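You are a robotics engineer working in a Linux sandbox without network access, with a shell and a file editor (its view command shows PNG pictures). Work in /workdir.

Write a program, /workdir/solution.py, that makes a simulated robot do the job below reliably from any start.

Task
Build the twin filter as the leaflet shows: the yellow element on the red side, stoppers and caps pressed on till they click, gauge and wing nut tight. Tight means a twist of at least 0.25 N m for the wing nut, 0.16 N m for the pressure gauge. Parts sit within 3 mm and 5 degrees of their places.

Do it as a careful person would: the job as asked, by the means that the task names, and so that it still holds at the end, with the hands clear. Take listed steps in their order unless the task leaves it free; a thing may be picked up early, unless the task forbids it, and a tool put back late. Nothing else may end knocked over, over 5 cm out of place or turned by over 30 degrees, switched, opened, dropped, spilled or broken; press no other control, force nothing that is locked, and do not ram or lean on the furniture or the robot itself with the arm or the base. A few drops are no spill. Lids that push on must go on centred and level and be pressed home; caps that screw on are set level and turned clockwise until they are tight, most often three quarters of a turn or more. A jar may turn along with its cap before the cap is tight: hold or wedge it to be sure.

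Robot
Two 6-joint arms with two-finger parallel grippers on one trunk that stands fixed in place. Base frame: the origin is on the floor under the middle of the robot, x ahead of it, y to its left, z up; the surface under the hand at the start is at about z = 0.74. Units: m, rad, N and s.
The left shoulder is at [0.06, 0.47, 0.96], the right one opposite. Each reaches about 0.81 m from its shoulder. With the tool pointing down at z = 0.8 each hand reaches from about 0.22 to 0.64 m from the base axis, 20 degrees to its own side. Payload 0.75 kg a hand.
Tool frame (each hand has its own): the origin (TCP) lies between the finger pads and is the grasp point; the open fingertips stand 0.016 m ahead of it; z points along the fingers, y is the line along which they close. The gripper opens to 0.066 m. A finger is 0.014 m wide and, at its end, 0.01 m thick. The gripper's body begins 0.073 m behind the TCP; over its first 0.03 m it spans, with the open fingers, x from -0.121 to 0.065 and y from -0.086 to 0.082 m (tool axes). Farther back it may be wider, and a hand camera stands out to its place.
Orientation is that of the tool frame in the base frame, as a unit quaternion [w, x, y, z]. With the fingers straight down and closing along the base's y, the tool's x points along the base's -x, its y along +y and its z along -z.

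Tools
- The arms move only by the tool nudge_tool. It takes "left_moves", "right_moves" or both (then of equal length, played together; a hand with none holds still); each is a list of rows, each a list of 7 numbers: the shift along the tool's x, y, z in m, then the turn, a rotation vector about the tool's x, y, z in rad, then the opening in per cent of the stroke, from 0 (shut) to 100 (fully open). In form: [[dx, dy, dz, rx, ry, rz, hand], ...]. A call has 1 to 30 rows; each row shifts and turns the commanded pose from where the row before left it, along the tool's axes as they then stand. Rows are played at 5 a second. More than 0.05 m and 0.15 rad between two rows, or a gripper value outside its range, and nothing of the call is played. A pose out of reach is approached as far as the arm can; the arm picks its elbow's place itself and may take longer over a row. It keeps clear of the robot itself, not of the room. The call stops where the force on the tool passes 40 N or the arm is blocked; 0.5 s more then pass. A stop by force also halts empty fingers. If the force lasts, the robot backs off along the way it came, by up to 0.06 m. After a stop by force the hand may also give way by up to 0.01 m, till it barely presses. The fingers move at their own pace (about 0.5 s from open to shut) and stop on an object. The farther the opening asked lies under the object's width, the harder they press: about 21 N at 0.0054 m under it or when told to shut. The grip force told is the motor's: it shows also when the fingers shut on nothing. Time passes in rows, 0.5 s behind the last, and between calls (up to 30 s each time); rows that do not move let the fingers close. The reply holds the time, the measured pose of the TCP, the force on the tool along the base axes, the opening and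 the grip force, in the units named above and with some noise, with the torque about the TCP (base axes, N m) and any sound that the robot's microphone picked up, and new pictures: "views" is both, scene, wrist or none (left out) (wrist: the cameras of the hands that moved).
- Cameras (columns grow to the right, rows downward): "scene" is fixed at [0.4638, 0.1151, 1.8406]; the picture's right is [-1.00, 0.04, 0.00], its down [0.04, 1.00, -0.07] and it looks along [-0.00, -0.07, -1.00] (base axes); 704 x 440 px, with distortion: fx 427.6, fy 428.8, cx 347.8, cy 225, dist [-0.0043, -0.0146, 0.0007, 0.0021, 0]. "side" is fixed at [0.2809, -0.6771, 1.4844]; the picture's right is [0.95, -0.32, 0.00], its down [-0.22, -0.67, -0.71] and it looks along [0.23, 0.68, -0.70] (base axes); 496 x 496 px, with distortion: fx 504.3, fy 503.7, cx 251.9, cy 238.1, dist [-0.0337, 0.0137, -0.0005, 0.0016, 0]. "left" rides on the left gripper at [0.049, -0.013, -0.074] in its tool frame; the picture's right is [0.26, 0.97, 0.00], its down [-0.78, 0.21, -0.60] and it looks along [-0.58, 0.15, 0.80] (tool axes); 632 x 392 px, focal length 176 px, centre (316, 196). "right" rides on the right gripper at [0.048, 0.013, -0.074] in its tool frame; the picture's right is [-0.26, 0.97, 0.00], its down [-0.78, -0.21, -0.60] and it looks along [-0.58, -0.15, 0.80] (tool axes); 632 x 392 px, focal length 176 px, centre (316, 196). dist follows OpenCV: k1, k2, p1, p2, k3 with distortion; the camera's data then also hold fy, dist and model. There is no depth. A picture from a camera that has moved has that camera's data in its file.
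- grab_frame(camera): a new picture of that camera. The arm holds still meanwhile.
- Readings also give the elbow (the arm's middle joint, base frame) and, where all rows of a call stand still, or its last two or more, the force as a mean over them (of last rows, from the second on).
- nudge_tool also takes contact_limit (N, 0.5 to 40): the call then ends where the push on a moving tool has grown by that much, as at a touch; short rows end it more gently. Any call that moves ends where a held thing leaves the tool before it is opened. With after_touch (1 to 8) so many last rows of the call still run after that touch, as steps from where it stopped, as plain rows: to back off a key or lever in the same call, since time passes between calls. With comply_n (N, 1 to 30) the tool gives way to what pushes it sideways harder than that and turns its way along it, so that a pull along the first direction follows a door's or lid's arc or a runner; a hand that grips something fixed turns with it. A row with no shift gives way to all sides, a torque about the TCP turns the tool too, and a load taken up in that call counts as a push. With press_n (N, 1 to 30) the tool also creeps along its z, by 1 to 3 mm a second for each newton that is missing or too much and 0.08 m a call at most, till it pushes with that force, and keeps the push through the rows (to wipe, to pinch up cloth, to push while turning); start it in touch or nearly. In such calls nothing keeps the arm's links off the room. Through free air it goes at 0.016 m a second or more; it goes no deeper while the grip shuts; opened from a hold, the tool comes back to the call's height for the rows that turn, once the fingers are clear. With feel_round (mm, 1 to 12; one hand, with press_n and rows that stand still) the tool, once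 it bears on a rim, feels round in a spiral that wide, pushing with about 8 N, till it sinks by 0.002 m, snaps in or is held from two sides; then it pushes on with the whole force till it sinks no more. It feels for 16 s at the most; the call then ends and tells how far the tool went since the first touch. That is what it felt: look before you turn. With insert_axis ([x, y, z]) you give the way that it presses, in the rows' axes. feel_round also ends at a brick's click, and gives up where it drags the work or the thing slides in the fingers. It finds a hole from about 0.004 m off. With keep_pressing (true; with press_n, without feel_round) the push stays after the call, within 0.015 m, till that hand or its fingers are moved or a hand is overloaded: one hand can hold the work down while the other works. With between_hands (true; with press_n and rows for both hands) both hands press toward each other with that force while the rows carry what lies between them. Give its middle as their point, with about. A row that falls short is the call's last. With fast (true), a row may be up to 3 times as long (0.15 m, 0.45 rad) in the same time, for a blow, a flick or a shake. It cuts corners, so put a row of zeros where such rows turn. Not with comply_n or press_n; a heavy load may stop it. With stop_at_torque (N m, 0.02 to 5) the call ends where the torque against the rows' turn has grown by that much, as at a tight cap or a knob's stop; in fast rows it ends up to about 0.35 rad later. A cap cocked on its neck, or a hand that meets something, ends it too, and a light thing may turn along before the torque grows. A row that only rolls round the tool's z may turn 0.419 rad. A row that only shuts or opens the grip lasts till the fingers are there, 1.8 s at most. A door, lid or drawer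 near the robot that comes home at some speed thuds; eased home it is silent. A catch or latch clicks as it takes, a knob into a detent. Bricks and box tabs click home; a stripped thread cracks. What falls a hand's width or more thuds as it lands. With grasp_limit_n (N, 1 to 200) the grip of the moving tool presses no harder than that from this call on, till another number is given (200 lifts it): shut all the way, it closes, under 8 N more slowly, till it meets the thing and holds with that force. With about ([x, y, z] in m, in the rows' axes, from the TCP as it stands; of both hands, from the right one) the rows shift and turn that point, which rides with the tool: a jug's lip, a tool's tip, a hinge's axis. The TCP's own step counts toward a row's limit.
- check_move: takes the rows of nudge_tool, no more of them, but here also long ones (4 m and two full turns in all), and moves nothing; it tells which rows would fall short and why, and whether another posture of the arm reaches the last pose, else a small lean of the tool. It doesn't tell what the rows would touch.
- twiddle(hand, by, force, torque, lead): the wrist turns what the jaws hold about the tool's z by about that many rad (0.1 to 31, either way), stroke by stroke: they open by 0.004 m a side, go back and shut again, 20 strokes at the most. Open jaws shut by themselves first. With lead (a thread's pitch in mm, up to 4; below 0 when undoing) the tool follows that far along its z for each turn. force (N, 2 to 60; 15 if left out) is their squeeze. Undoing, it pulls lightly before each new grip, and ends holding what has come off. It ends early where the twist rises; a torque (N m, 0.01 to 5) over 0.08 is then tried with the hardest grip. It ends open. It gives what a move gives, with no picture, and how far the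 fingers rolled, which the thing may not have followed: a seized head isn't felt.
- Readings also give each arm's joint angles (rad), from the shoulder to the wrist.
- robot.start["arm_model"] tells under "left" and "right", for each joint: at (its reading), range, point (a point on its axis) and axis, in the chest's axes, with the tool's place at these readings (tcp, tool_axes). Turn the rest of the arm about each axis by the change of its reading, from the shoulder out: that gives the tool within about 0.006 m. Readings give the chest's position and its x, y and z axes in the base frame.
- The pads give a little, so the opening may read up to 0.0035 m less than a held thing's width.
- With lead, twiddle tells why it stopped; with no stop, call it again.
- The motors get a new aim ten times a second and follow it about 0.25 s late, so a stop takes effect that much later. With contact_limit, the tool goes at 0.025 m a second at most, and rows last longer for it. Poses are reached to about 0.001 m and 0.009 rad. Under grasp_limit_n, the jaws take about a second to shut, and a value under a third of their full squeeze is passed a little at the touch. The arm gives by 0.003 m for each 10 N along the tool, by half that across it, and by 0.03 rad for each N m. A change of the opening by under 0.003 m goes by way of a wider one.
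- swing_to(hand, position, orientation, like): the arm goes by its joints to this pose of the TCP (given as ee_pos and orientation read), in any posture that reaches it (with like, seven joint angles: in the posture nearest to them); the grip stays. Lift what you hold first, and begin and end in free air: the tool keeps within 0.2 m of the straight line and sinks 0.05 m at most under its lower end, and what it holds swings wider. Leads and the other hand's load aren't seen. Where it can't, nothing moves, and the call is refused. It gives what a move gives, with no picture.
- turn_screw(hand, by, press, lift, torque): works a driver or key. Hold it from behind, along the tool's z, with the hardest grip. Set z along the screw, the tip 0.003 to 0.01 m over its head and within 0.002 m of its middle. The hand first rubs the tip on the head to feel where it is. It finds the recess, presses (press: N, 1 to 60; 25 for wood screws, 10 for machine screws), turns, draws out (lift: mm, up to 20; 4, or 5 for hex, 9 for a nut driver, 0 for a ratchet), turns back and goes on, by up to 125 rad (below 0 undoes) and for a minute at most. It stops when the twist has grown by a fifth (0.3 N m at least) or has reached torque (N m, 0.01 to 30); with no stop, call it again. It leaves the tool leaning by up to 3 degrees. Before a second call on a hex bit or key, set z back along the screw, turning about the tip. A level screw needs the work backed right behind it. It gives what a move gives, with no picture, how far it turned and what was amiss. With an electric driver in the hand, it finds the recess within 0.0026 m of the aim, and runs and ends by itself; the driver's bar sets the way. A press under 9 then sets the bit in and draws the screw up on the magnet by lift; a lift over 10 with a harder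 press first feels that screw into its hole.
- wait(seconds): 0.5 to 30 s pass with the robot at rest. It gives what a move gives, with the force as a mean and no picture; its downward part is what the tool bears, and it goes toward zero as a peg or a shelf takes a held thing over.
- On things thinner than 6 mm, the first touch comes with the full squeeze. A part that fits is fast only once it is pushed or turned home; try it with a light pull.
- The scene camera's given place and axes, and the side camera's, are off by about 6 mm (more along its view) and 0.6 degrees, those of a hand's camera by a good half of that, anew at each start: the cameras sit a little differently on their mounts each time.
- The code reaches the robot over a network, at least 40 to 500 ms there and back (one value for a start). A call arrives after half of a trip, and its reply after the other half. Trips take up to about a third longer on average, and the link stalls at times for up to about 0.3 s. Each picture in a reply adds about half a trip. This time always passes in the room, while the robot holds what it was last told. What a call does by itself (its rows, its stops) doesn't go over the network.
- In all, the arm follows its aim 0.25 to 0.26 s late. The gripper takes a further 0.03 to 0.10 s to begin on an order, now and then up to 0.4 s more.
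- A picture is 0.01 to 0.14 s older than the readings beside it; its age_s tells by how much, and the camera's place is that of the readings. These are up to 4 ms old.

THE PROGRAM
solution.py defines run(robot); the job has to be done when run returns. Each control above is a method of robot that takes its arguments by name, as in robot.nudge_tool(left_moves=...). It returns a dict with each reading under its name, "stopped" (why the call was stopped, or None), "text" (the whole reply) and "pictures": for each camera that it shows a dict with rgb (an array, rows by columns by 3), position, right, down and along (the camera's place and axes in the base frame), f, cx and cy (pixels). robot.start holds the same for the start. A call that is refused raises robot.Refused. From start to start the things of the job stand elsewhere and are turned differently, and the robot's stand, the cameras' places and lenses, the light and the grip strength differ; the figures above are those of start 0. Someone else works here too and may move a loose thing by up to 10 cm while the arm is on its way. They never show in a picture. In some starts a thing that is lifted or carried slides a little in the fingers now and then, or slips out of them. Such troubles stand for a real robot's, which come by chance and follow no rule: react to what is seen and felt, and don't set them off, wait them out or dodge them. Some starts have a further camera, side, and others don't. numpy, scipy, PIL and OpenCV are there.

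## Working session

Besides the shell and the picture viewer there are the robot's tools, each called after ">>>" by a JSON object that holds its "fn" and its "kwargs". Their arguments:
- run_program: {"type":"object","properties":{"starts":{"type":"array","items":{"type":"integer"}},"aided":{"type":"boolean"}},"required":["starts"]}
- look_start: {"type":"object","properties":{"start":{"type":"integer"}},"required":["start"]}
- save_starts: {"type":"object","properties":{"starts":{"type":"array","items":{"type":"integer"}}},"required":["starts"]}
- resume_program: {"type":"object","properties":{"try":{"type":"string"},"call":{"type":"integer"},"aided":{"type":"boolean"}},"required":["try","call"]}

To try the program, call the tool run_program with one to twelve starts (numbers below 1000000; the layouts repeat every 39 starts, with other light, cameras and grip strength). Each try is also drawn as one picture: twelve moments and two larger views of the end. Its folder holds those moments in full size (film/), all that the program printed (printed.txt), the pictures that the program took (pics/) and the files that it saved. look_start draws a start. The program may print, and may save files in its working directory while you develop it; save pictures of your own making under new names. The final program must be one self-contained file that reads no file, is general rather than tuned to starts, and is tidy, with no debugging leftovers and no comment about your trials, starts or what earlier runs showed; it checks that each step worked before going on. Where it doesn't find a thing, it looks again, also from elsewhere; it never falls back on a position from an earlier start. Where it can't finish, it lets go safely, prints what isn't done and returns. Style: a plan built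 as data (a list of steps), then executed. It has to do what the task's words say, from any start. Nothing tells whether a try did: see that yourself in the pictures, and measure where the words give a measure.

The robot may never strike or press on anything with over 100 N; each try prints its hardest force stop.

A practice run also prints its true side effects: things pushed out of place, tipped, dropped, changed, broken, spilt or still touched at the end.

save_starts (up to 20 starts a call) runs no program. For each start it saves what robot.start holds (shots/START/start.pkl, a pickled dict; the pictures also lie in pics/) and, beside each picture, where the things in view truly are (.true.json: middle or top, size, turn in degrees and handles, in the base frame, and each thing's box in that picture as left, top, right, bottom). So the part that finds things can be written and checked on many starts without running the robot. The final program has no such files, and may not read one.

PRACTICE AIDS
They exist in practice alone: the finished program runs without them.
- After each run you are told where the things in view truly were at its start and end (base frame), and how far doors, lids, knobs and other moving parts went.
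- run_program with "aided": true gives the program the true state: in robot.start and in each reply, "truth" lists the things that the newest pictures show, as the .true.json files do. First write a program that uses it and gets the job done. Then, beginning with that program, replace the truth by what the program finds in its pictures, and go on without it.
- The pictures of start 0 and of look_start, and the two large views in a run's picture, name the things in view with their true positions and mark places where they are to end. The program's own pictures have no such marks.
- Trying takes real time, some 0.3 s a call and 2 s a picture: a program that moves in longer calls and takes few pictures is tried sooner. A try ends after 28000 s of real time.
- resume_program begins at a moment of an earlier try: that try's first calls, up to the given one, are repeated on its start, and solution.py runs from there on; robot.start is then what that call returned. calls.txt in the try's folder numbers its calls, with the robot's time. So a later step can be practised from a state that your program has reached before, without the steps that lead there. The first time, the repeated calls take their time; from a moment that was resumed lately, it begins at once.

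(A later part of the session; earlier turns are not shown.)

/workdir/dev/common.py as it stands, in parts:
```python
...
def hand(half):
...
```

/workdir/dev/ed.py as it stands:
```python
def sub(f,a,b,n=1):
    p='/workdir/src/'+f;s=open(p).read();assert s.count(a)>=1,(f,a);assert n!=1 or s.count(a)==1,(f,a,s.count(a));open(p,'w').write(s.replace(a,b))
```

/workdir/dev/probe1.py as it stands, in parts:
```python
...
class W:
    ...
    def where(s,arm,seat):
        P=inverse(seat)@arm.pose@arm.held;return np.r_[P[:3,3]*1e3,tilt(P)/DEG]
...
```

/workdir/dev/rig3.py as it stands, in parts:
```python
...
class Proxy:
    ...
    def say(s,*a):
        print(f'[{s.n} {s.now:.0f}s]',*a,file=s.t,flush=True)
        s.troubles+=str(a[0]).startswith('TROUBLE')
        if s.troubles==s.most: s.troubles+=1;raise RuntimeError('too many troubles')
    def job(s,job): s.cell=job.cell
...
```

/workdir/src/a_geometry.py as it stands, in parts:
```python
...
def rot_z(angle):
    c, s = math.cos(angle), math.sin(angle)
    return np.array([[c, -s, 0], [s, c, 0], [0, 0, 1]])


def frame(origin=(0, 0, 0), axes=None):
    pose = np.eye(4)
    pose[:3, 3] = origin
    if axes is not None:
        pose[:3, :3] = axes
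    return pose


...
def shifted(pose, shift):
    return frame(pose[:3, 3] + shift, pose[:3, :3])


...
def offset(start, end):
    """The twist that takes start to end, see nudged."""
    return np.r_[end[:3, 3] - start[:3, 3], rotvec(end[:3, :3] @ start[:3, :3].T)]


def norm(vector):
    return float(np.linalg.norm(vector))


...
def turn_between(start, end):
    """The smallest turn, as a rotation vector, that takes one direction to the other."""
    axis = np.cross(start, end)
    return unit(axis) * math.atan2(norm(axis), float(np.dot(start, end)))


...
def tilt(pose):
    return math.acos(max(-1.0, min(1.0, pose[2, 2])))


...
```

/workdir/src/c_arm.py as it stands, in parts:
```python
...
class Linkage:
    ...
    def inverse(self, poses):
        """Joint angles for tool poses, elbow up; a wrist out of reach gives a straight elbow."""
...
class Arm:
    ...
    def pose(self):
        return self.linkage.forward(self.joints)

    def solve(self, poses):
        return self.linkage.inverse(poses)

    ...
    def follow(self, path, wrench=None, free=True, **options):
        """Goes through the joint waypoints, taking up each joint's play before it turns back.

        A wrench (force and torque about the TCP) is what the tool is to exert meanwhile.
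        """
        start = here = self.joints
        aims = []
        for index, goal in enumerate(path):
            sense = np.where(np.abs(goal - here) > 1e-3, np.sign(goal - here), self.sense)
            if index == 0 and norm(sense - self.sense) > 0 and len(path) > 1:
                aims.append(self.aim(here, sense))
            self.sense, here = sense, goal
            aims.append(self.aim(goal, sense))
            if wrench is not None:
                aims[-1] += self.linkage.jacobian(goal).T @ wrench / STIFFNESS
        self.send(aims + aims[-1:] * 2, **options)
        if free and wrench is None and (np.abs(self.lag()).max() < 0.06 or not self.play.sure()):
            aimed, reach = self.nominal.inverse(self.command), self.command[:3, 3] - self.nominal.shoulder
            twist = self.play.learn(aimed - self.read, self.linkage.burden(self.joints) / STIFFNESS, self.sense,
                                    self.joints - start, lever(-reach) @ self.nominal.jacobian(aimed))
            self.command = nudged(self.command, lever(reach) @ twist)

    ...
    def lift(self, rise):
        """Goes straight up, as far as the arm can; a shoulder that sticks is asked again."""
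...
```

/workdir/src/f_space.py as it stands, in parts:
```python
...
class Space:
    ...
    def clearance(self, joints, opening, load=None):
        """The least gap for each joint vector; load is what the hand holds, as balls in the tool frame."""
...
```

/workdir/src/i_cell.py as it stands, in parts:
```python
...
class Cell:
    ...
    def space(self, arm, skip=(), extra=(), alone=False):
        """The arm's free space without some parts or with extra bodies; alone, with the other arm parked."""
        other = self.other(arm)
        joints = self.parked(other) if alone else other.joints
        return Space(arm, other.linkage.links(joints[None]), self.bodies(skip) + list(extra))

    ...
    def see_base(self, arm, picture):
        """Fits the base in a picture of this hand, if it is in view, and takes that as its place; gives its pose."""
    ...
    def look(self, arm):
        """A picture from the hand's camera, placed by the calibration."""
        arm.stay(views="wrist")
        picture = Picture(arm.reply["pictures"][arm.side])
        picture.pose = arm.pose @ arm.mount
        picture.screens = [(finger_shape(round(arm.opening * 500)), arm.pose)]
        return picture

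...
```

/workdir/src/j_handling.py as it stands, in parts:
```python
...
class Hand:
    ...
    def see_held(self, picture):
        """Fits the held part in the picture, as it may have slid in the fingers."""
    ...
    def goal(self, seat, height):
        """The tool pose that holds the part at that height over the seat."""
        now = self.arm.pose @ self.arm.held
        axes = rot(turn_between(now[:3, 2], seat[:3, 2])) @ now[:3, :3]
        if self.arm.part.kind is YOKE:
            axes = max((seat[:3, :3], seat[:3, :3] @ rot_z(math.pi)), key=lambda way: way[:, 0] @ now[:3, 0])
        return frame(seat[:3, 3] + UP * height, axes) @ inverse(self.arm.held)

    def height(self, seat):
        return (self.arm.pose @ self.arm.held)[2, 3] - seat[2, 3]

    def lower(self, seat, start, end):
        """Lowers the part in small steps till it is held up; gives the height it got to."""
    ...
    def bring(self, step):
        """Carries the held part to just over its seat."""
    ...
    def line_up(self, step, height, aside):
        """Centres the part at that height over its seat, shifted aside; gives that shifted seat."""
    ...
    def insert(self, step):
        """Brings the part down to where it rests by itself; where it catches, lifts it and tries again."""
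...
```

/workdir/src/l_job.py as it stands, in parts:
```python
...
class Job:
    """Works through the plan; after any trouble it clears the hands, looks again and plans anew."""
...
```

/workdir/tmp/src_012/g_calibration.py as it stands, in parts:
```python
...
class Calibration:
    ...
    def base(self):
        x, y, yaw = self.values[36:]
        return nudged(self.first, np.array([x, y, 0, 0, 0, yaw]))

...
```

>>> {"fn": "run_program", "kwargs": {"starts": [1,6,14,20,25,16,29], "aided": true}}

```text
start 1: the program ran to its end; ended at 992 s after 479 calls; force stops 0; side effects: none; picture: runs/014_start1/film.png
truly, at the start (base frame, m): filter base middle [0.37, 0.15, 0.832], turned -90.0 degrees; seal ring middle [0.576, 0.319, 0.742], turned 23.0 degrees; yellow filter element middle [0.431, 0.479, 0.777], turned 93.0 degrees; polished tube middle [0.509, 0.135, 0.797], turned 49.0 degrees; tube lid middle [0.557, -0.1, 0.755], turned -103.0 degrees; seal ring middle [0.238, 0.186, 0.742], turned -170.0 degrees; white filter element middle [0.433, 0.359, 0.777], turned -31.0 degrees; polished tube middle [0.254, 0.26, 0.797], turned 178.0 degrees; tube lid middle [0.593, -0.202, 0.755], turned 126.0 degrees; blue yoke middle [0.41, -0.283, 0.751], turned 78.0 degrees; green stopper middle [0.381, 0.543, 0.753], turned -102.0 degrees; red port cap middle [0.492, 0.24, 0.749], turned -20.0 degrees; green stopper middle [0.245, 0.339, 0.762], turned 65.0 degrees; blue port cap middle [0.564, -0.03, 0.749], turned 103.0 degrees; wing nut middle [0.309, -0.123, 0.762], turned -134.0 degrees; pressure gauge middle [0.536, 0.049, 0.757], turned -71.0 degrees
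truly, at the end (base frame, m): filter base middle [0.37, 0.15, 0.832], turned -90.0 degrees; seal ring middle [0.387, 0.209, 0.781], turned 162.0 degrees; yellow filter element middle [0.431, 0.479, 0.777], turned 93.0 degrees; polished tube middle [0.509, 0.135, 0.797], turned 49.0 degrees; tube lid middle [0.557, -0.1, 0.755], turned -103.0 degrees; seal ring middle [0.238, 0.186, 0.742], turned -170.0 degrees; white filter element middle [0.433, 0.359, 0.777], turned -31.0 degrees; polished tube middle [0.254, 0.26, 0.797], turned 178.0 degrees; tube lid middle [0.593, -0.202, 0.755], turned 126.0 degrees; blue yoke middle [0.41, -0.283, 0.751], turned 78.0 degrees; green stopper middle [0.381, 0.543, 0.753], turned -102.0 degrees; red port cap middle [0.492, 0.24, 0.749], turned -20.0 degrees; green stopper middle [0.245, 0.339, 0.762], turned 65.0 degrees; blue port cap middle [0.564, -0.03, 0.749], turned 103.0 degrees; wing nut middle [0.309, -0.123, 0.762], turned -134.0 degrees; pressure gauge middle [0.536, 0.049, 0.757], turned -71.0 degrees
Trying again: the seal ring is not where it was.
Trying again: the jaws did not close on the seal ring.
The twin filter is built.

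start 6: the program ran to its end; ended at 790 s after 475 calls; force stops 0; side effects: none; picture: runs/014_start6/film.png
truly, at the start (base frame, m): filter base middle [0.403, 0.019, 0.832], turned -83.0 degrees; seal ring middle [0.447, 0.374, 0.742], turned -47.0 degrees; yellow filter element middle [0.598, 0.162, 0.777], turned 96.0 degrees; polished tube middle [0.553, 0.087, 0.797], turned -160.0 degrees; tube lid middle [0.608, -0.18, 0.755], turned 81.0 degrees; seal ring middle [0.326, 0.391, 0.742], turned -28.0 degrees; white filter element middle [0.613, 0.24, 0.777], turned -119.0 degrees; polished tube middle [0.585, -0.087, 0.797], turned -106.0 degrees; tube lid middle [0.532, -0.233, 0.755], turned -97.0 degrees; blue yoke middle [0.625, -0.332, 0.746], turned -26.0 degrees; green stopper middle [0.461, 0.233, 0.753], turned 96.0 degrees; red port cap middle [0.519, -0.095, 0.749], turned -65.0 degrees; green stopper middle [0.273, -0.083, 0.753], turned 166.0 degrees; blue port cap middle [0.532, -0.167, 0.749], turned -122.0 degrees; wing nut middle [0.393, -0.249, 0.762], turned -115.0 degrees; pressure gauge middle [0.328, -0.39, 0.757], turned 72.0 degrees
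truly, at the end (base frame, m): filter base middle [0.402, 0.021, 0.832], turned -82.0 degrees; seal ring middle [0.412, 0.081, 0.772], turned 163.0 degrees; yellow filter element middle [0.598, 0.162, 0.777], turned 96.0 degrees; polished tube middle [0.553, 0.087, 0.797], turned -160.0 degrees; tube lid middle [0.608, -0.18, 0.755], turned 81.0 degrees; seal ring middle [0.414, 0.082, 0.783], turned -125.0 degrees; white filter element middle [0.613, 0.24, 0.777], turned -119.0 degrees; polished tube middle [0.585, -0.087, 0.797], turned -106.0 degrees; tube lid middle [0.532, -0.233, 0.755], turned -97.0 degrees; blue yoke middle [0.625, -0.332, 0.746], turned -26.0 degrees; green stopper middle [0.461, 0.233, 0.753], turned 96.0 degrees; red port cap middle [0.519, -0.095, 0.749], turned -65.0 degrees; green stopper middle [0.273, -0.083, 0.753], turned 166.0 degrees; blue port cap middle [0.532, -0.167, 0.749], turned -122.0 degrees; wing nut middle [0.393, -0.249, 0.762], turned -115.0 degrees; pressure gauge middle [0.328, -0.39, 0.757], turned 72.0 degrees
Trying again: the seal ring offers no grasp.
Trying again: the seal ring cannot be fitted as it is held.
The twin filter is built.

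start 14: the program ran to its end; ended at 889 s after 426 calls; force stops 0; side effects: none; picture: runs/014_start14/film.png
truly, at the start (base frame, m): filter base middle [0.338, -0.021, 0.832], turned -84.0 degrees; seal ring middle [0.439, 0.261, 0.752], turned 53.0 degrees; yellow filter element middle [0.478, -0.006, 0.777], turned -177.0 degrees; polished tube middle [0.631, -0.091, 0.797], turned 89.0 degrees; tube lid middle [0.498, -0.34, 0.755], turned 65.0 degrees; seal ring middle [0.302, 0.349, 0.742], turned 33.0 degrees; white filter element middle [0.576, 0.327, 0.777], turned 0.0 degrees; polished tube middle [0.523, -0.098, 0.797], turned 16.0 degrees; tube lid middle [0.611, -0.256, 0.755], turned -8.0 degrees; blue yoke middle [0.341, -0.332, 0.763], turned -21.0 degrees; green stopper middle [0.479, 0.357, 0.753], turned 61.0 degrees; red port cap middle [0.625, 0.036, 0.749], turned -7.0 degrees; green stopper middle [0.604, 0.156, 0.753], turned 157.0 degrees; blue port cap middle [0.639, -0.181, 0.749], turned -94.0 degrees; wing nut middle [0.532, -0.179, 0.753], turned 160.0 degrees; pressure gauge middle [0.462, -0.236, 0.757], turned 172.0 degrees
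truly, at the end (base frame, m): filter base middle [0.334, -0.016, 0.832], turned -83.0 degrees; seal ring middle [0.346, 0.045, 0.782], turned -46.0 degrees; yellow filter element middle [0.478, -0.006, 0.777], turned -177.0 degrees; polished tube middle [0.631, -0.091, 0.797], turned 89.0 degrees; tube lid middle [0.498, -0.34, 0.755], turned 65.0 degrees; seal ring middle [0.302, 0.349, 0.742], turned 33.0 degrees; white filter element middle [0.576, 0.327, 0.777], turned 0.0 degrees; polished tube middle [0.523, -0.098, 0.797], turned 16.0 degrees; tube lid middle [0.611, -0.256, 0.755], turned -8.0 degrees; blue yoke middle [0.341, -0.332, 0.763], turned -21.0 degrees; green stopper middle [0.479, 0.357, 0.753], turned 61.0 degrees; red port cap middle [0.625, 0.036, 0.749], turned -7.0 degrees; green stopper middle [0.604, 0.156, 0.753], turned 157.0 degrees; blue port cap middle [0.639, -0.181, 0.749], turned -94.0 degrees; wing nut middle [0.532, -0.179, 0.753], turned 160.0 degrees; pressure gauge middle [0.462, -0.236, 0.757], turned 172.0 degrees
The twin filter is built.

start 20: the program ran to its end; ended at 1123 s after 558 calls; force stops 0; side effects: none; picture: runs/014_start20/film.png
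truly, at the start (base frame, m): filter base middle [0.354, 0.143, 0.832], turned 93.0 degrees; seal ring middle [0.511, 0.444, 0.742], turned 172.0 degrees; yellow filter element middle [0.502, 0.127, 0.777], turned 34.0 degrees; polished tube middle [0.494, -0.034, 0.797], turned -89.0 degrees; tube lid middle [0.598, 0.081, 0.755], turned 51.0 degrees; seal ring middle [0.472, 0.535, 0.742], turned 121.0 degrees; white filter element middle [0.52, 0.346, 0.777], turned -103.0 degrees; polished tube middle [0.568, -0.03, 0.797], turned -69.0 degrees; tube lid middle [0.449, -0.193, 0.755], turned 132.0 degrees; blue yoke middle [0.36, -0.139, 0.765], turned 77.0 degrees; green stopper middle [0.285, 0.535, 0.753], turned 170.0 degrees; red port cap middle [0.237, 0.021, 0.749], turned -167.0 degrees; green stopper middle [0.565, 0.286, 0.753], turned -47.0 degrees; blue port cap middle [0.216, -0.078, 0.749], turned 27.0 degrees; wing nut middle [0.286, -0.128, 0.762], turned 56.0 degrees; pressure gauge middle [0.287, -0.226, 0.757], turned -98.0 degrees
truly, at the end (base frame, m): filter base middle [0.354, 0.144, 0.832], turned 93.0 degrees; seal ring middle [0.34, 0.082, 0.782], turned -156.0 degrees; yellow filter element middle [0.502, 0.127, 0.777], turned 34.0 degrees; polished tube middle [0.494, -0.034, 0.797], turned -89.0 degrees; tube lid middle [0.598, 0.081, 0.755], turned 51.0 degrees; seal ring middle [0.338, 0.079, 0.786], turned -164.0 degrees; white filter element middle [0.52, 0.346, 0.777], turned -103.0 degrees; polished tube middle [0.568, -0.03, 0.797], turned -69.0 degrees; tube lid middle [0.449, -0.193, 0.755], turned 132.0 degrees; blue yoke middle [0.36, -0.139, 0.765], turned 77.0 degrees; green stopper middle [0.285, 0.535, 0.753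], turned 170.0 degrees; red port cap middle [0.237, 0.021, 0.749], turned -167.0 degrees; green stopper middle [0.565, 0.286, 0.753], turned -47.0 degrees; blue port cap middle [0.216, -0.078, 0.749], turned 27.0 degrees; wing nut middle [0.286, -0.128, 0.762], turned 56.0 degrees; pressure gauge middle [0.287, -0.226, 0.757], turned -98.0 degrees
Trying again: the seal ring offers no grasp.
Trying again: the seal ring offers no grasp.
Trying again: no hand can get at the seal ring.
Trying again: no hand can get at the seal ring.
Trying again: no hand can get at the seal ring.
Trying again: no hand can get at the seal ring.
Trying again: no hand can get at the seal ring.
Trying again: no hand can get at the seal ring.
Trying again: no hand can get at the seal ring.
Trying again: no hand can get at the seal ring.
Trying again: no hand can get at the seal ring.
Trying again: no hand can get at the seal ring.
Not done: lay a seal ring on the red side.

start 25: the program ran to its end; ended at 647 s after 401 calls; force stops 0; side effects: none; picture: runs/014_start25/film.png
truly, at the start (base frame, m): filter base middle [0.37, 0.05, 0.832], turned -90.0 degrees; seal ring middle [0.527, 0.267, 0.742], turned -1.0 degrees; yellow filter element middle [0.308, 0.437, 0.777], turned 163.0 degrees; polished tube middle [0.55, -0.083, 0.797], turned -87.0 degrees; tube lid middle [0.466, -0.187, 0.755], turned -137.0 degrees; seal ring middle [0.246, 0.244, 0.748], turned -11.0 degrees; white filter element middle [0.53, 0.187, 0.777], turned -138.0 degrees; polished tube middle [0.527, 0.097, 0.797], turned 57.0 degrees; tube lid middle [0.567, -0.224, 0.755], turned 168.0 degrees; blue yoke middle [0.367, -0.316, 0.756], turned 87.0 degrees; green stopper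 middle [0.336, 0.342, 0.762], turned -18.0 degrees; red port cap middle [0.537, -0.29, 0.749], turned 135.0 degrees; green stopper middle [0.452, 0.276, 0.753], turned 120.0 degrees; blue port cap middle [0.509, 0.01, 0.749], turned -158.0 degrees; wing nut middle [0.251, -0.037, 0.753], turned -156.0 degrees; pressure gauge middle [0.304, -0.25, 0.766], turned 138.0 degrees
truly, at the end (base frame, m): filter base middle [0.37, 0.05, 0.832], turned -90.0 degrees; seal ring middle [0.527, 0.267, 0.742], turned -1.0 degrees; yellow filter element middle [0.308, 0.437, 0.777], turned 163.0 degrees; polished tube middle [0.55, -0.083, 0.797], turned -87.0 degrees; tube lid middle [0.466, -0.187, 0.755], turned -137.0 degrees; seal ring middle [0.387, 0.108, 0.781], turned 90.0 degrees; white filter element middle [0.53, 0.187, 0.777], turned -138.0 degrees; polished tube middle [0.527, 0.097, 0.797], turned 57.0 degrees; tube lid middle [0.567, -0.224, 0.755], turned 168.0 degrees; blue yoke middle [0.367, -0.316, 0.756], turned 87.0 degrees; green stopper middle [0.336, 0.343, 0.762], turned -18.0 degrees; red port cap middle [0.537, -0.29, 0.749], turned 135.0 degrees; green stopper middle [0.452, 0.276, 0.753], turned 120.0 degrees; blue port cap middle [0.509, 0.01, 0.749], turned -158.0 degrees; wing nut middle [0.251, -0.037, 0.753], turned -156.0 degrees; pressure gauge middle [0.304, -0.25, 0.766], turned 138.0 degrees
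The twin filter is built.

start 16: the program ran to its end; ended at 856 s after 464 calls; force stops 0; side effects: none; picture: runs/014_start16/film.png
truly, at the start (base frame, m): filter base middle [0.364, -0.034, 0.832], turned -101.0 degrees; seal ring middle [0.428, 0.311, 0.748], turned 100.0 degrees; yellow filter element middle [0.529, -0.11, 0.777], turned 93.0 degrees; polished tube middle [0.52, -0.04, 0.797], turned -43.0 degrees; tube lid middle [0.509, -0.31, 0.755], turned -136.0 degrees; seal ring middle [0.541, 0.138, 0.742], turned -158.0 degrees; white filter element middle [0.578, 0.317, 0.777], turned -59.0 degrees; polished tube middle [0.63, -0.366, 0.797], turned 90.0 degrees; tube lid middle [0.597, -0.267, 0.755], turned 166.0 degrees; blue yoke middle [0.554, -0.194, 0.746], turned 178.0 degrees; green stopper middle [0.301, 0.331, 0.753], turned 179.0 degrees; red port cap middle [0.615, -0.122, 0.749], turned 62.0 degrees; green stopper middle [0.6, 0.21, 0.753], turned 92.0 degrees; blue port cap middle [0.444, -0.445, 0.749], turned 178.0 degrees; wing nut middle [0.365, -0.458, 0.753], turned 148.0 degrees; pressure gauge middle [0.398, -0.316, 0.766], turned 116.0 degrees
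truly, at the end (base frame, m): filter base middle [0.361, -0.031, 0.832], turned -99.0 degrees; seal ring middle [0.39, 0.023, 0.781], turned -115.0 degrees; yellow filter element middle [0.529, -0.11, 0.777], turned 93.0 degrees; polished tube middle [0.52, -0.04, 0.797], turned -43.0 degrees; tube lid middle [0.509, -0.31, 0.755], turned -136.0 degrees; seal ring middle [0.541, 0.138, 0.742], turned -158.0 degrees; white filter element middle [0.578, 0.317, 0.777], turned -59.0 degrees; polished tube middle [0.63, -0.366, 0.797], turned 90.0 degrees; tube lid middle [0.597, -0.267, 0.755], turned 166.0 degrees; blue yoke middle [0.554, -0.194, 0.746], turned 178.0 degrees; green stopper middle [0.301, 0.331, 0.753], turned 179.0 degrees; red port cap middle [0.615, -0.122, 0.749], turned 62.0 degrees; green stopper middle [0.6, 0.21, 0.753], turned 92.0 degrees; blue port cap middle [0.444, -0.445, 0.749], turned 178.0 degrees; wing nut middle [0.365, -0.458, 0.753], turned 148.0 degrees; pressure gauge middle [0.398, -0.316, 0.766], turned 116.0 degrees
The twin filter is built.

start 29: the program ran to its end; ended at 754 s after 436 calls; force stops 0; side effects: none; picture: runs/014_start29/film.png
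truly, at the start (base frame, m): filter base middle [0.398, 0.015, 0.832], turned -89.0 degrees; seal ring middle [0.575, 0.318, 0.742], turned -31.0 degrees; yellow filter element middle [0.594, 0.166, 0.777], turned 46.0 degrees; polished tube middle [0.56, 0.084, 0.797], turned -113.0 degrees; tube lid middle [0.533, -0.177, 0.755], turned -68.0 degrees; seal ring middle [0.348, 0.385, 0.742], turned -139.0 degrees; white filter element middle [0.499, 0.239, 0.777], turned -47.0 degrees; polished tube middle [0.528, -0.039, 0.797], turned -152.0 degrees; tube lid middle [0.537, -0.387, 0.755], turned 10.0 degrees; blue yoke middle [0.389, -0.358, 0.755], turned -78.0 degrees; green stopper middle [0.524, 0.173, 0.753], turned 150.0 degrees; red port cap middle [0.612, -0.017, 0.749], turned -108.0 degrees; green stopper middle [0.279, -0.046, 0.753], turned -106.0 degrees; blue port cap middle [0.617, -0.221, 0.749], turned 139.0 degrees; wing nut middle [0.312, -0.405, 0.749], turned 171.0 degrees; pressure gauge middle [0.516, -0.271, 0.757], turned -71.0 degrees
truly, at the end (base frame, m): filter base middle [0.394, 0.017, 0.832], turned -87.0 degrees; seal ring middle [0.409, 0.078, 0.782], turned -6.0 degrees; yellow filter element middle [0.594, 0.166, 0.777], turned 46.0 degrees; polished tube middle [0.56, 0.084, 0.797], turned -113.0 degrees; tube lid middle [0.533, -0.177, 0.755], turned -68.0 degrees; seal ring middle [0.348, 0.385, 0.742], turned -139.0 degrees; white filter element middle [0.499, 0.239, 0.777], turned -47.0 degrees; polished tube middle [0.528, -0.039, 0.797], turned -152.0 degrees; tube lid middle [0.537, -0.387, 0.755], turned 10.0 degrees; blue yoke middle [0.389, -0.358, 0.755], turned -78.0 degrees; green stopper middle [0.524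, 0.173, 0.753], turned 150.0 degrees; red port cap middle [0.612, -0.017, 0.749], turned -108.0 degrees; green stopper middle [0.279, -0.046, 0.753], turned -106.0 degrees; blue port cap middle [0.617, -0.221, 0.749], turned 139.0 degrees; wing nut middle [0.312, -0.405, 0.749], turned 171.0 degrees; pressure gauge middle [0.516, -0.271, 0.757], turned -71.0 degrees
The twin filter is built.
```

```bash
cd /workdir; grep -h RELEASE runs/014_*/log.txt | sed -E 's/^\[[0-9]+ [0-9]+s\] RELEASE (.)[a-z]* lean/\1/; s/  +/ /g; s/\[ /[/g; s/true //; s/tool //' | sort -t' ' -k4 -n | awk '{printf "%s | ", $0; if (NR%2==0) print ""}' | sed 's/err //g; s/tilt /t/g'
```

```text
l 1 0.1 [0.1 0. ] h 16.5 t0.4 -> [0.3 0.2 -0.3] t0 | l 1 0.2 [0.1 -0.1] h 14.7 t0.1 -> [0. 0.2 -0.3] t0 | 
l 10 0.2 [-0.2 0.1] h 17.2 t0.4 -> [0. 0.2 -0.3] t0 | l 10 0.2 [0.1 0.2] h 16.4 t0.1 -> [1. -0.8 -0.3] t0 | 
l 1 0.3 [-0.1 -0.3] h 17.1 t0.6 -> [-0.2 -0.7 -0.3] t0 | l 20 0.3 [0.2 -0.2] h 16.7 t0.4 -> [-0.5 0.4 -0.3] t0 | 
l 20 0.3 [0.2 0.1] h 16.7 t0.1 -> [-0.4 0.4 7.7] t12 | l 40 0.3 [-0.2 -0.1] h 15.8 t0.1 -> [0.6 0.3 -0.3] t0 | 
l 1 0.4 [0.2 0.4] h 16.7 t0.3 -> [-0.1 0.3 -0.3] t0 | l 10 0.4 [-0.2 -0.3] h 16.6 t0.3 -> [0.6 0.3 7.7] t11 | 
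l 1 0.5 [0.3 0.3] h 14.1 t0.1 -> [-0.2 -0.7 -0.3] t0 | l 10 0.5 [0.5 0. ] h 15.4 t0.4 -> [0.8 0.3 -0.3] t0 | 
l 10 0.5 [0.5 0.1] h 16.8 t0.2 -> [-0.7 -0.8 8.7] t15 | l 20 0.5 [0.4 -0.3] h 17.4 t0.3 -> [-0.1 0.3 -0.3] t0 | 
l 30 0.5 [-0.4 -0.2] h 17.3 t0.0 -> [-0. 0.4 -0.3] t0 | l 10 0.6 [0.3 -0.6] h 16.8 t0.1 -> [0. 0.2 7.7] t12 | 
l 12 0.6 [0.1 -0.6] h 15.9 t0.3 -> [0.7 -0.7 6.7] t10 | l 20 0.6 [0.4 0.4] h 16.7 t0.1 -> [-0.2 0.4 -0.3] t0 | 
l 30 0.6 [0.4 -0.3] h 16.5 t0.1 -> [0. 0.2 -0.3] t0 | l 9 0.6 [-0.2 -0.6] h 16.0 t0.1 -> [-0.3 -0.6 -0.3] t0 | 
l 9 0.6 [-0.2 -0.6] h 16.6 t0.4 -> [-0.4 0.4 -0.3] t0 | l 1 0.7 [-0.6 0.2] h 18.6 t0.3 -> [1. 0.2 8.7] t17 | 
l 10 0.7 [-0.6 0.3] h 18.4 t0.0 -> [0.3 0.2 7.7] t12 | l 15 0.7 [-0.6 -0.3] h 19.5 t0.3 -> [0.6 -0.4 7.7] t12 | 
l 20 0.7 [0.6 -0.2] h 17.4 t0.2 -> [0. 0.2 8.7] t14 | l 0 0.8 [0.1 -0.8] h 17.6 t0.7 -> [-0.2 -0.7 -0.3] t0 | 
l 11 0.8 [-0.5 -0.6] h 16.6 t0.1 -> [0. 0.2 -0.3] t0 | l 11 0.8 [0.4 -0.7] h 17.3 t0.5 -> [0.6 0.3 6.7] t10 | 
l 30 0.9 [0.4 0.8] h 16.2 t0.3 -> [0. -0.8 -0.3] t0 | l 35 0.9 [0.3 0.9] h 16.0 t0.3 -> [-0. 0.5 -0.3] t0 | 
l 0 1.0 [-0.2 1. ] h 16.6 t0.1 -> [-0.2 -0.7 8.7] t14 | l 1 1.0 [0.9 -0.4] h 17.8 t0.1 -> [0.3 -0.8 8.7] t13 | 
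l 13 1.0 [0.8 -0.5] h 16.7 t0.3 -> [0. -0.8 8.7] t16 | l 40 1.0 [0.4 0.9] h 17.8 t0.3 -> [0.1 -0.6 6.7] t13 | 
l 0 1.1 [1.1 0.1] h 16.3 t0.3 -> [-0.2 -0.7 -0.3] t0 | l 10 1.2 [-1.2 -0.3] h 16.5 t0.1 -> [-1. 1.2 8.7] t18 | 
l 2 1.2 [-0.3 1.1] h 17.4 t0.5 -> [-1.2 -0.7 9.7] t20 | l 10 1.3 [1.1 0.6] h 14.9 t0.3 -> [-0.7 -0.8 8.7] t16 | 
l 30 1.3 [-0.2 -1.3] h 15.5 t0.0 -> [0.6 0.3 8.7] t15 | l 1 1.4 [-1.4 0.2] h 17.3 t0.2 -> [-0.2 -0.7 -0.3] t0 | 
l 20 1.4 [1.2 0.6] h 17.1 t0.0 -> [1. 0.2 8.7] t15 | l 17 1.5 [-1.3 0.6] h 17.2 t0.1 -> [-0.1 1.4 9.7] t20 | 
l 30 1.5 [-0. -1.5] h 16.8 t0.1 -> [1. 0.2 8.7] t18 | l 10 1.6 [-1.5 0.6] h 15.9 t0.3 -> [0. 1.2 9.7] t20 | 
l 20 1.6 [0.6 1.5] h 16.2 t0.2 -> [-0.2 0.4 -0.3] t0 | l 20 1.6 [0.8 -1.4] h 16.3 t0.3 -> [-1. -0.8 8.7] t18 | 
l 20 1.6 [1. -1.2] h 17.5 t0.2 -> [0. -0.8 8.7] t15 | l 20 1.7 [-1.4 -0.8] h 15.8 t0.7 -> [-0.5 0.4 8.7] t18 | 
l 31 1.7 [1.2 -0.9] h 16.3 t0.5 -> [0.9 0.6 8.7] t18 | l 11 1.8 [-1.6 0.7] h 16.3 t0.1 -> [0.3 1.2 8.7] t18 | 
l 19 1.8 [1.4 1.1] h 15.6 t0.3 -> [0.3 -1.6 9.7] t20 | l 10 1.9 [-1.8 -0.4] h 16.4 t0.2 -> [-1.1 1.5 9.7] t21 | 
l 11 1.9 [-1.8 0.3] h 16.3 t0.4 -> [-2.1 0.4 9.7] t20 | l 11 1.9 [0.4 -1.9] h 17.1 t0.4 -> [1.1 -0.4 9.7] t19 | 
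l 13 1.9 [-0.9 -1.7] h 17.5 t0.1 -> [0.6 0.3 8.7] t17 | l 0 2.1 [-1.5 1.4] h 17.3 t0.3 -> [-0.2 -1.7 9.7] t20 | 
l 43 2.1 [0.4 2.1] h 16.1 t0.0 -> [0.1 2.4 8.7] t19 | l 0 2.3 [-0.7 2.2] h 16.0 t0.4 -> [-0. 0.5 -0.3] t0 | 
l 1 2.3 [-2.2 0.8] h 17.2 t0.4 -> [0. 1.2 9.7] t20 | l 10 2.3 [-0.2 -2.3] h 16.5 t0.0 -> [1. 1.2 8.7] t19 | 
l 10 2.3 [-1.6 -1.6] h 18.3 t0.1 -> [-3.2 -0.6 9.7] t22 | l 14 2.3 [1.4 -1.8] h 17.7 t0.3 -> [-0.2 -1.7 10.7] t22 | 
l 21 2.3 [1.9 1.1] h 15.0 t0.5 -> [-0.3 -0.6 8.7] t18 | l 3 2.4 [-2.3 -0.7] h 17.6 t0.2 -> [1. 0.2 8.7] t20 | 
l 16 2.6 [-2. 1.4] h 18.4 t0.2 -> [-0.1 1.4 9.7] t21 | l 10 2.8 [-2.7 -0.3] h 16.1 t0.2 -> [-0. 0.5 -0.3] t0 | 
l 11 2.8 [2.5 -1.2] h 17.4 t0.3 -> [1. -1.8 9.7] t21 | l 11 2.9 [-2.5 -1.4] h 19.4 t0.5 -> [1.9 0.7 9.7] t22 | 
```

```bash
cd /workdir
python - <<'E'
import sys; sys.path.insert(0,'dev')
from ed import sub
sub('c_arm.py','''            sense = np.where(np.abs(goal - here) > 1e-3, np.sign(goal - here), self.sense)
            if index == 0 and norm(sense - self.sense) > 0 and len(path) > 1:
                aims.append(self.aim(here, sense))
            self.sense, here = sense, goal
''','''            moved = np.abs(goal - here) > 1e-3
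            sense = np.where(moved, np.sign(goal - here), self.sense)
            if index == 0 and norm(sense - self.sense) > 0 and len(path) > 1:
                aims.append(self.aim(here, sense))
            self.sense, here = sense, np.where(moved, goal, here)
''')
E
cat > dev/probe5.py <<'E'
"""ring wiggle probe"""
import rig3,os
from rig3 import *
import l_job
N=int(os.getcwd().split('start')[-1]) if 'start' in os.getcwd() else 0
STEP=PLAN[3+N%2];CYC=18
def wiggle(hand,seat,h0,h1,mode):
    arm=hand.arm;amp,pitch={'A':(4,.5),'B':(8,1),'C':(4,.5)}[mode];n=max(2,round(abs(h1-h0)/pitch));lean=math.sin(tilt(arm.pose))
    if h1>h0: n=max(2,n//2)
    goals=np.array([hand.goal(seat,h*MM) for h in np.linspace(h0,h1,n+1)[1:]])
    if mode!='C': amp=min(amp,3/max(lean,.1))
    def turned(T,a): return T@frame(axes=rot_z(a)) if mode!='C' else seat@frame(axes=rot_z(a))@inverse(seat)@T
    rolls=np.linspace(-1,1,9)*amp*DEG;gaps=hand.cell.space(arm).clearance(arm.solve(np.array([turned(goals[-1],a) for a in rolls])),arm.opening)
    free=rolls[gaps>=min(gaps[4],2.5*MM)-.5*MM];ends=(free.min(),free.max())
    arm.follow(arm.solve(np.array([turned(T,ends[i%2]*(i<n-1)) for i,T in enumerate(goals)])),free=False)
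    return (ends[1]-ends[0])/DEG
def fit(job,hand,step):
    cell,arm,P=job.cell,hand.arm,job.cell.robot;rng=np.random.default_rng(N+job.cycles);part=arm.part;fresh=True
    while job.cycles<CYC:
        mode='ABC'[job.cycles%3];size=(0,1.2,0,1.8,0.6,1.2)[job.cycles//3];job.cycles+=1
        if fresh: hand.bring(step);seat=hand.line_up(step,43*MM,np.zeros(3));hand.lower(seat,39*MM,22*MM)
        aside=rot_z(rng.uniform(0,6.3))[:,0]*size*MM
        seat=hand.line_up(step,20*MM,aside);true=shifted(seat,-aside);held=arm.held.copy();b0=cell.base.copy();out=[];h=hand.height(seat)/MM;errs=[]
        for aim in (16,12,9,5,0):
            span=wiggle(hand,seat,h,aim,mode);h=aim;out.append('%.1f'%(hand.height(seat)/MM));errs.append(arm.pose[:3,:3].T@((arm.pose@arm.held-true)[:3,3]*(1e3,1e3,0)))
            if hand.height(seat)/MM>aim+(3.5 if aim==9 else 5.5): out.append('STUCK');break
        wiggle(hand,seat,hand.height(seat)/MM,22,mode)
        pic=cell.look(arm);hand.see_held(pic);cell.see_base(arm,pic);piv=offset(held,arm.held)[4]/DEG
        P.say('WIG',mode,arm.side[0],'l%.0f'%(180-tilt(arm.pose)/DEG),'s%.0f'%span,'e(%.1f,%.1f)'%tuple(errs[0][:2]),*out,'piv %.0f'%piv,'b %.0f'%(norm((cell.base-b0)[:3,3])*1e3))
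        fresh=norm(turn_between((arm.pose@arm.held)[:3,2],UP))>5*DEG
        if fresh: arm.lift(.04)
    arm.lift(.04)
def main(robot):
    Job.cycles=0;Job.fit=fit;Job.left_to_do=lambda job:[STEP] if job.cycles<CYC else []
    rig3.main(robot)
E
cat > solution.py <<'E'
import sys; sys.path[:0]=['/workdir/dev','/workdir/src']
import probe5
def run(robot): probe5.main(robot)
E
python -c "
import sys; sys.path[:0]=['dev','src']
import probe5"
```

```text
(no output)
```

>>> {"fn": "run_program", "kwargs": {"starts": [1,6,29,35,18]}}

```text
start 1: the program ran to its end; ended at 1107 s after 442 calls; force stops 0; side effects: none; picture: runs/015_start1/film.png
truly, at the start (base frame, m): filter base middle [0.37, 0.15, 0.832], turned -90.0 degrees; seal ring middle [0.576, 0.319, 0.742], turned 23.0 degrees; yellow filter element middle [0.431, 0.479, 0.777], turned 93.0 degrees; polished tube middle [0.509, 0.135, 0.797], turned 49.0 degrees; tube lid middle [0.557, -0.1, 0.755], turned -103.0 degrees; seal ring middle [0.238, 0.186, 0.742], turned -170.0 degrees; white filter element middle [0.433, 0.359, 0.777], turned -31.0 degrees; polished tube middle [0.254, 0.26, 0.797], turned 178.0 degrees; tube lid middle [0.593, -0.202, 0.755], turned 126.0 degrees; blue yoke middle [0.41, -0.283, 0.751], turned 78.0 degrees; green stopper middle [0.381, 0.543, 0.753], turned -102.0 degrees; red port cap middle [0.492, 0.24, 0.749], turned -20.0 degrees; green stopper middle [0.245, 0.339, 0.762], turned 65.0 degrees; blue port cap middle [0.564, -0.03, 0.749], turned 103.0 degrees; wing nut middle [0.309, -0.123, 0.762], turned -134.0 degrees; pressure gauge middle [0.536, 0.049, 0.757], turned -71.0 degrees
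truly, at the end (base frame, m): filter base middle [0.369, 0.15, 0.832], turned -90.0 degrees; seal ring middle [0.576, 0.319, 0.742], turned 23.0 degrees; yellow filter element middle [0.431, 0.479, 0.777], turned 93.0 degrees; polished tube middle [0.509, 0.135, 0.797], turned 49.0 degrees; tube lid middle [0.557, -0.1, 0.755], turned -103.0 degrees; seal ring middle [0.579, 0.539, 0.742], turned -145.0 degrees; white filter element middle [0.433, 0.359, 0.777], turned -31.0 degrees; polished tube middle [0.254, 0.26, 0.797], turned 178.0 degrees; tube lid middle [0.593, -0.202, 0.755], turned 126.0 degrees; blue yoke middle [0.41, -0.283, 0.751], turned 78.0 degrees; green stopper middle [0.381, 0.543, 0.753], turned -102.0 degrees; red port cap middle [0.492, 0.24, 0.749], turned -20.0 degrees; green stopper middle [0.245, 0.339, 0.762], turned 65.0 degrees; blue port cap middle [0.564, -0.03, 0.749], turned 103.0 degrees; wing nut middle [0.309, -0.123, 0.762], turned -134.0 degrees; pressure gauge middle [0.536, 0.049, 0.757], turned -71.0 degrees
Trying again: the seal ring cannot be fitted as it is held.
The twin filter is built.

start 6: the program crashed; ended at 865 s after 391 calls; force stops 0; side effects: fu base is still touched; picture: runs/015_start6/film.png
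truly, at the start (base frame, m): filter base middle [0.403, 0.019, 0.832], turned -83.0 degrees; seal ring middle [0.447, 0.374, 0.742], turned -47.0 degrees; yellow filter element middle [0.598, 0.162, 0.777], turned 96.0 degrees; polished tube middle [0.553, 0.087, 0.797], turned -160.0 degrees; tube lid middle [0.608, -0.18, 0.755], turned 81.0 degrees; seal ring middle [0.326, 0.391, 0.742], turned -28.0 degrees; white filter element middle [0.613, 0.24, 0.777], turned -119.0 degrees; polished tube middle [0.585, -0.087, 0.797], turned -106.0 degrees; tube lid middle [0.532, -0.233, 0.755], turned -97.0 degrees; blue yoke middle [0.625, -0.332, 0.746], turned -26.0 degrees; green stopper middle [0.461, 0.233, 0.753], turned 96.0 degrees; red port cap middle [0.519, -0.095, 0.749], turned -65.0 degrees; green stopper middle [0.273, -0.083, 0.753], turned 166.0 degrees; blue port cap middle [0.532, -0.167, 0.749], turned -122.0 degrees; wing nut middle [0.393, -0.249, 0.762], turned -115.0 degrees; pressure gauge middle [0.328, -0.39, 0.757], turned 72.0 degrees
truly, at the end (base frame, m): filter base middle [0.403, 0.019, 0.832], turned -83.0 degrees; seal ring middle [0.415, 0.08, 0.782], turned -74.0 degrees; yellow filter element middle [0.598, 0.162, 0.777], turned 96.0 degrees; polished tube middle [0.553, 0.087, 0.797], turned -160.0 degrees; tube lid middle [0.608, -0.18, 0.755], turned 81.0 degrees; seal ring middle [0.326, 0.391, 0.742], turned -28.0 degrees; white filter element middle [0.613, 0.24, 0.777], turned -119.0 degrees; polished tube middle [0.585, -0.087, 0.797], turned -106.0 degrees; tube lid middle [0.532, -0.233, 0.755], turned -97.0 degrees; blue yoke middle [0.625, -0.332, 0.746], turned -26.0 degrees; green stopper middle [0.461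, 0.233, 0.753], turned 96.0 degrees; red port cap middle [0.519, -0.095, 0.749], turned -65.0 degrees; green stopper middle [0.273, -0.083, 0.753], turned 166.0 degrees; blue port cap middle [0.532, -0.167, 0.749], turned -122.0 degrees; wing nut middle [0.393, -0.249, 0.762], turned -115.0 degrees; pressure gauge middle [0.328, -0.39, 0.757], turned 72.0 degrees
Trying again: the left arm was stopped: stopped in row 8 (left hand): the held thing left the tool; the commanded pose is now the measured one.
Traceback (most recent call last):
  File "/workdir/src/l_job.py", line 160, in run
    self.work_on(step)
    ~~~~~~~~~~~~^^^^^^
  File "/workdir/src/l_job.py", line 106, in work_on
    self.fit(hand, step)
    ~~~~~~~~^^^^^^^^^^^^
  File "/workdir/dev/probe5.py", line 25, in fit
    span=wiggle(hand,seat,h,aim,mode);h=aim;out.append('%.1f'%(hand.height(seat)/MM));errs.append(arm.pose[:3,:3].T@((arm.pose@arm.held-true)[:3,3]*(1e3,1e3,0)))
  File "/workdir/dev/probe5.py", line 15, in wiggle
    arm.follow(arm.solve(np.array([turned(T,ends[i%2]*(i<n-1)) for i,T in enumerate(goals)])),free=False)
    ~~~~~~~~~~^^^^^^^^^^^^^^^^^^^^^^^^^^^^^^^^^^^^^^^^^^^^^^^^^^^^^^^^^^^^^^^^^^^^^^^^^^^^^^^^^^^^^^^^^^^
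  File "/workdir/src/c_arm.py", line 226, in follow
    self.send(aims + aims[-1:] * 2, **options)
    ~~~~~~~~~^^^^^^^^^^^^^^^^^^^^^^^^^^^^^^^^^
  File "/workdir/src/c_arm.py", line 208, in send
    raise Lost(f"the {self.side} arm was stopped: {self.reply['stopped']}")
c_arm.Lost: the left arm was stopped: stopped in row 8 (left hand): the held thing left the tool; the commanded pose is now the measured one

During handling of the above exception, another exception occurred:

Traceback (most recent call last):
  File "solution.py", line 3, in run
    def run(robot): probe5.main(robot)
                    ~~~~~~~~~~~^^^^^^^
  File "/workdir/dev/probe5.py", line 35, in main
    rig3.main(robot)
    ~~~~~~~~~^^^^^^^
  File "/workdir/dev/rig3.py", line 120, in main
    try: l_job.run(P)
         ~~~~~~~~~^^^
  File "/workdir/src/l_job.py", line 174, in run
    job.run()
    ~~~~~~~^^
  File "/workdir/src/l_job.py", line 165, in run
    moves[self.left_to_do()[0]] += lost
          ~~~~~~~~~~~~~~~~~^^^
IndexError: list index out of range

start 29: the program ran to its end; ended at 887 s after 380 calls; force stops 0; side effects: none; picture: runs/015_start29/film.png
truly, at the start (base frame, m): filter base middle [0.398, 0.015, 0.832], turned -89.0 degrees; seal ring middle [0.575, 0.318, 0.742], turned -31.0 degrees; yellow filter element middle [0.594, 0.166, 0.777], turned 46.0 degrees; polished tube middle [0.56, 0.084, 0.797], turned -113.0 degrees; tube lid middle [0.533, -0.177, 0.755], turned -68.0 degrees; seal ring middle [0.348, 0.385, 0.742], turned -139.0 degrees; white filter element middle [0.499, 0.239, 0.777], turned -47.0 degrees; polished tube middle [0.528, -0.039, 0.797], turned -152.0 degrees; tube lid middle [0.537, -0.387, 0.755], turned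 10.0 degrees; blue yoke middle [0.389, -0.358, 0.755], turned -78.0 degrees; green stopper middle [0.524, 0.173, 0.753], turned 150.0 degrees; red port cap middle [0.612, -0.017, 0.749], turned -108.0 degrees; green stopper middle [0.279, -0.046, 0.753], turned -106.0 degrees; blue port cap middle [0.617, -0.221, 0.749], turned 139.0 degrees; wing nut middle [0.312, -0.405, 0.749], turned 171.0 degrees; pressure gauge middle [0.516, -0.271, 0.757], turned -71.0 degrees
truly, at the end (base frame, m): filter base middle [0.397, 0.016, 0.832], turned -89.0 degrees; seal ring middle [0.575, 0.318, 0.742], turned -31.0 degrees; yellow filter element middle [0.594, 0.166, 0.777], turned 46.0 degrees; polished tube middle [0.56, 0.084, 0.797], turned -113.0 degrees; tube lid middle [0.533, -0.177, 0.755], turned -68.0 degrees; seal ring middle [0.407, 0.479, 0.742], turned -143.0 degrees; white filter element middle [0.499, 0.239, 0.777], turned -47.0 degrees; polished tube middle [0.528, -0.039, 0.797], turned -152.0 degrees; tube lid middle [0.537, -0.387, 0.755], turned 10.0 degrees; blue yoke middle [0.389, -0.358, 0.755], turned -78.0 degrees; green stopper middle [0.524, 0.173, 0.753], turned 150.0 degrees; red port cap middle [0.612, -0.017, 0.749], turned -108.0 degrees; green stopper middle [0.279, -0.046, 0.753], turned -106.0 degrees; blue port cap middle [0.617, -0.221, 0.749], turned 139.0 degrees; wing nut middle [0.312, -0.405, 0.749], turned 171.0 degrees; pressure gauge middle [0.516, -0.271, 0.757], turned -71.0 degrees
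Trying again: the left fingers met something.
The twin filter is built.

start 35: the program ran to its end; ended at 866 s after 423 calls; force stops 0; side effects: none; picture: runs/015_start35/film.png
truly, at the start (base frame, m): filter base middle [0.433, -0.007, 0.832], turned -92.0 degrees; seal ring middle [0.294, 0.112, 0.742], turned -72.0 degrees; yellow filter element middle [0.63, -0.018, 0.777], turned 17.0 degrees; polished tube middle [0.64, 0.084, 0.797], turned 37.0 degrees; tube lid middle [0.511, -0.225, 0.755], turned -84.0 degrees; seal ring middle [0.601, 0.306, 0.742], turned 174.0 degrees; white filter element middle [0.564, -0.068, 0.777], turned 165.0 degrees; polished tube middle [0.562, -0.138, 0.797], turned -82.0 degrees; tube lid middle [0.559, -0.363, 0.755], turned 1.0 degrees; blue yoke middle [0.432, -0.292, 0.765], turned -76.0 degrees; green stopper middle [0.443, 0.181, 0.753], turned 109.0 degrees; red port cap middle [0.443, -0.407, 0.749], turned -75.0 degrees; green stopper middle [0.554, 0.186, 0.753], turned -168.0 degrees; blue port cap middle [0.668, -0.2, 0.749], turned -123.0 degrees; wing nut middle [0.279, -0.333, 0.753], turned -14.0 degrees; pressure gauge middle [0.283, -0.169, 0.757], turned -81.0 degrees
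truly, at the end (base frame, m): filter base middle [0.443, 0.007, 0.832], turned -94.0 degrees; seal ring middle [0.427, -0.561, 0.742], turned -51.0 degrees; yellow filter element middle [0.63, -0.018, 0.777], turned 17.0 degrees; polished tube middle [0.64, 0.084, 0.797], turned 37.0 degrees; tube lid middle [0.511, -0.225, 0.755], turned -84.0 degrees; seal ring middle [0.601, 0.306, 0.742], turned 174.0 degrees; white filter element middle [0.564, -0.068, 0.777], turned 165.0 degrees; polished tube middle [0.562, -0.138, 0.797], turned -82.0 degrees; tube lid middle [0.559, -0.363, 0.755], turned 1.0 degrees; blue yoke middle [0.432, -0.292, 0.765], turned -76.0 degrees; green stopper middle [0.443, 0.181, 0.753], turned 109.0 degrees; red port cap middle [0.443, -0.407, 0.749], turned -75.0 degrees; green stopper middle [0.554, 0.186, 0.753], turned -168.0 degrees; blue port cap middle [0.668, -0.2, 0.749], turned -123.0 degrees; wing nut middle [0.279, -0.333, 0.753], turned -14.0 degrees; pressure gauge middle [0.283, -0.169, 0.757], turned -81.0 degrees
The twin filter is built.

start 18: the program ran to its end; ended at 1079 s after 431 calls; force stops 0; side effects: none; picture: runs/015_start18/film.png
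truly, at the start (base frame, m): filter base middle [0.372, -0.011, 0.832], turned -37.0 degrees; seal ring middle [0.359, 0.203, 0.756], turned -124.0 degrees; yellow filter element middle [0.515, 0.202, 0.777], turned -27.0 degrees; polished tube middle [0.617, 0.165, 0.797], turned -10.0 degrees; tube lid middle [0.525, -0.211, 0.755], turned -21.0 degrees; seal ring middle [0.453, 0.387, 0.742], turned -69.0 degrees; white filter element middle [0.306, 0.356, 0.777], turned -93.0 degrees; polished tube middle [0.585, -0.022, 0.797], turned 87.0 degrees; tube lid middle [0.658, -0.225, 0.755], turned 116.0 degrees; blue yoke middle [0.425, -0.445, 0.746], turned 141.0 degrees; green stopper middle [0.5, 0.312, 0.753], turned 101.0 degrees; red port cap middle [0.626, -0.324, 0.749], turned -33.0 degrees; green stopper middle [0.56, 0.273, 0.753], turned 95.0 degrees; blue port cap middle [0.433, -0.411, 0.752], turned 169.0 degrees; wing nut middle [0.314, -0.368, 0.762], turned 135.0 degrees; pressure gauge middle [0.298, -0.25, 0.766], turned 112.0 degrees
truly, at the end (base frame, m): filter base middle [0.382, 0.049, 0.832], turned -33.0 degrees; seal ring middle [0.343, 0.096, 0.772], turned 91.0 degrees; yellow filter element middle [0.515, 0.202, 0.777], turned -27.0 degrees; polished tube middle [0.617, 0.165, 0.797], turned -10.0 degrees; tube lid middle [0.525, -0.211, 0.755], turned -21.0 degrees; seal ring middle [0.527, 0.509, 0.742], turned 1.0 degrees; white filter element middle [0.306, 0.356, 0.777], turned -93.0 degrees; polished tube middle [0.585, -0.022, 0.797], turned 87.0 degrees; tube lid middle [0.658, -0.225, 0.755], turned 116.0 degrees; blue yoke middle [0.425, -0.445, 0.746], turned 141.0 degrees; green stopper middle [0.5, 0.312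, 0.753], turned 101.0 degrees; red port cap middle [0.626, -0.324, 0.749], turned -33.0 degrees; green stopper middle [0.56, 0.273, 0.753], turned 95.0 degrees; blue port cap middle [0.433, -0.411, 0.752], turned 169.0 degrees; wing nut middle [0.314, -0.368, 0.762], turned 135.0 degrees; pressure gauge middle [0.298, -0.25, 0.766], turned 112.0 degrees
Trying again: the left arm was stopped: stopped in row 5 (left hand): the arm was blocked; the commanded pose is now the measured one.
Standing back: the left arm was stopped: stopped in row 6 (left hand): the arm was blocked; the commanded pose is now the measured one.
Standing back: the left arm was stopped: stopped in row 6 (left hand): the arm was blocked; the commanded pose is now the measured one.
Standing back: the left arm was stopped: stopped in row 6 (left hand): the arm was blocked; the commanded pose is now the measured one.
Standing back: the left arm was stopped: stopped in row 6 (left hand): the arm was blocked; the commanded pose is now the measured one.
Trying again: the base is not where it was.
The twin filter is built.
```

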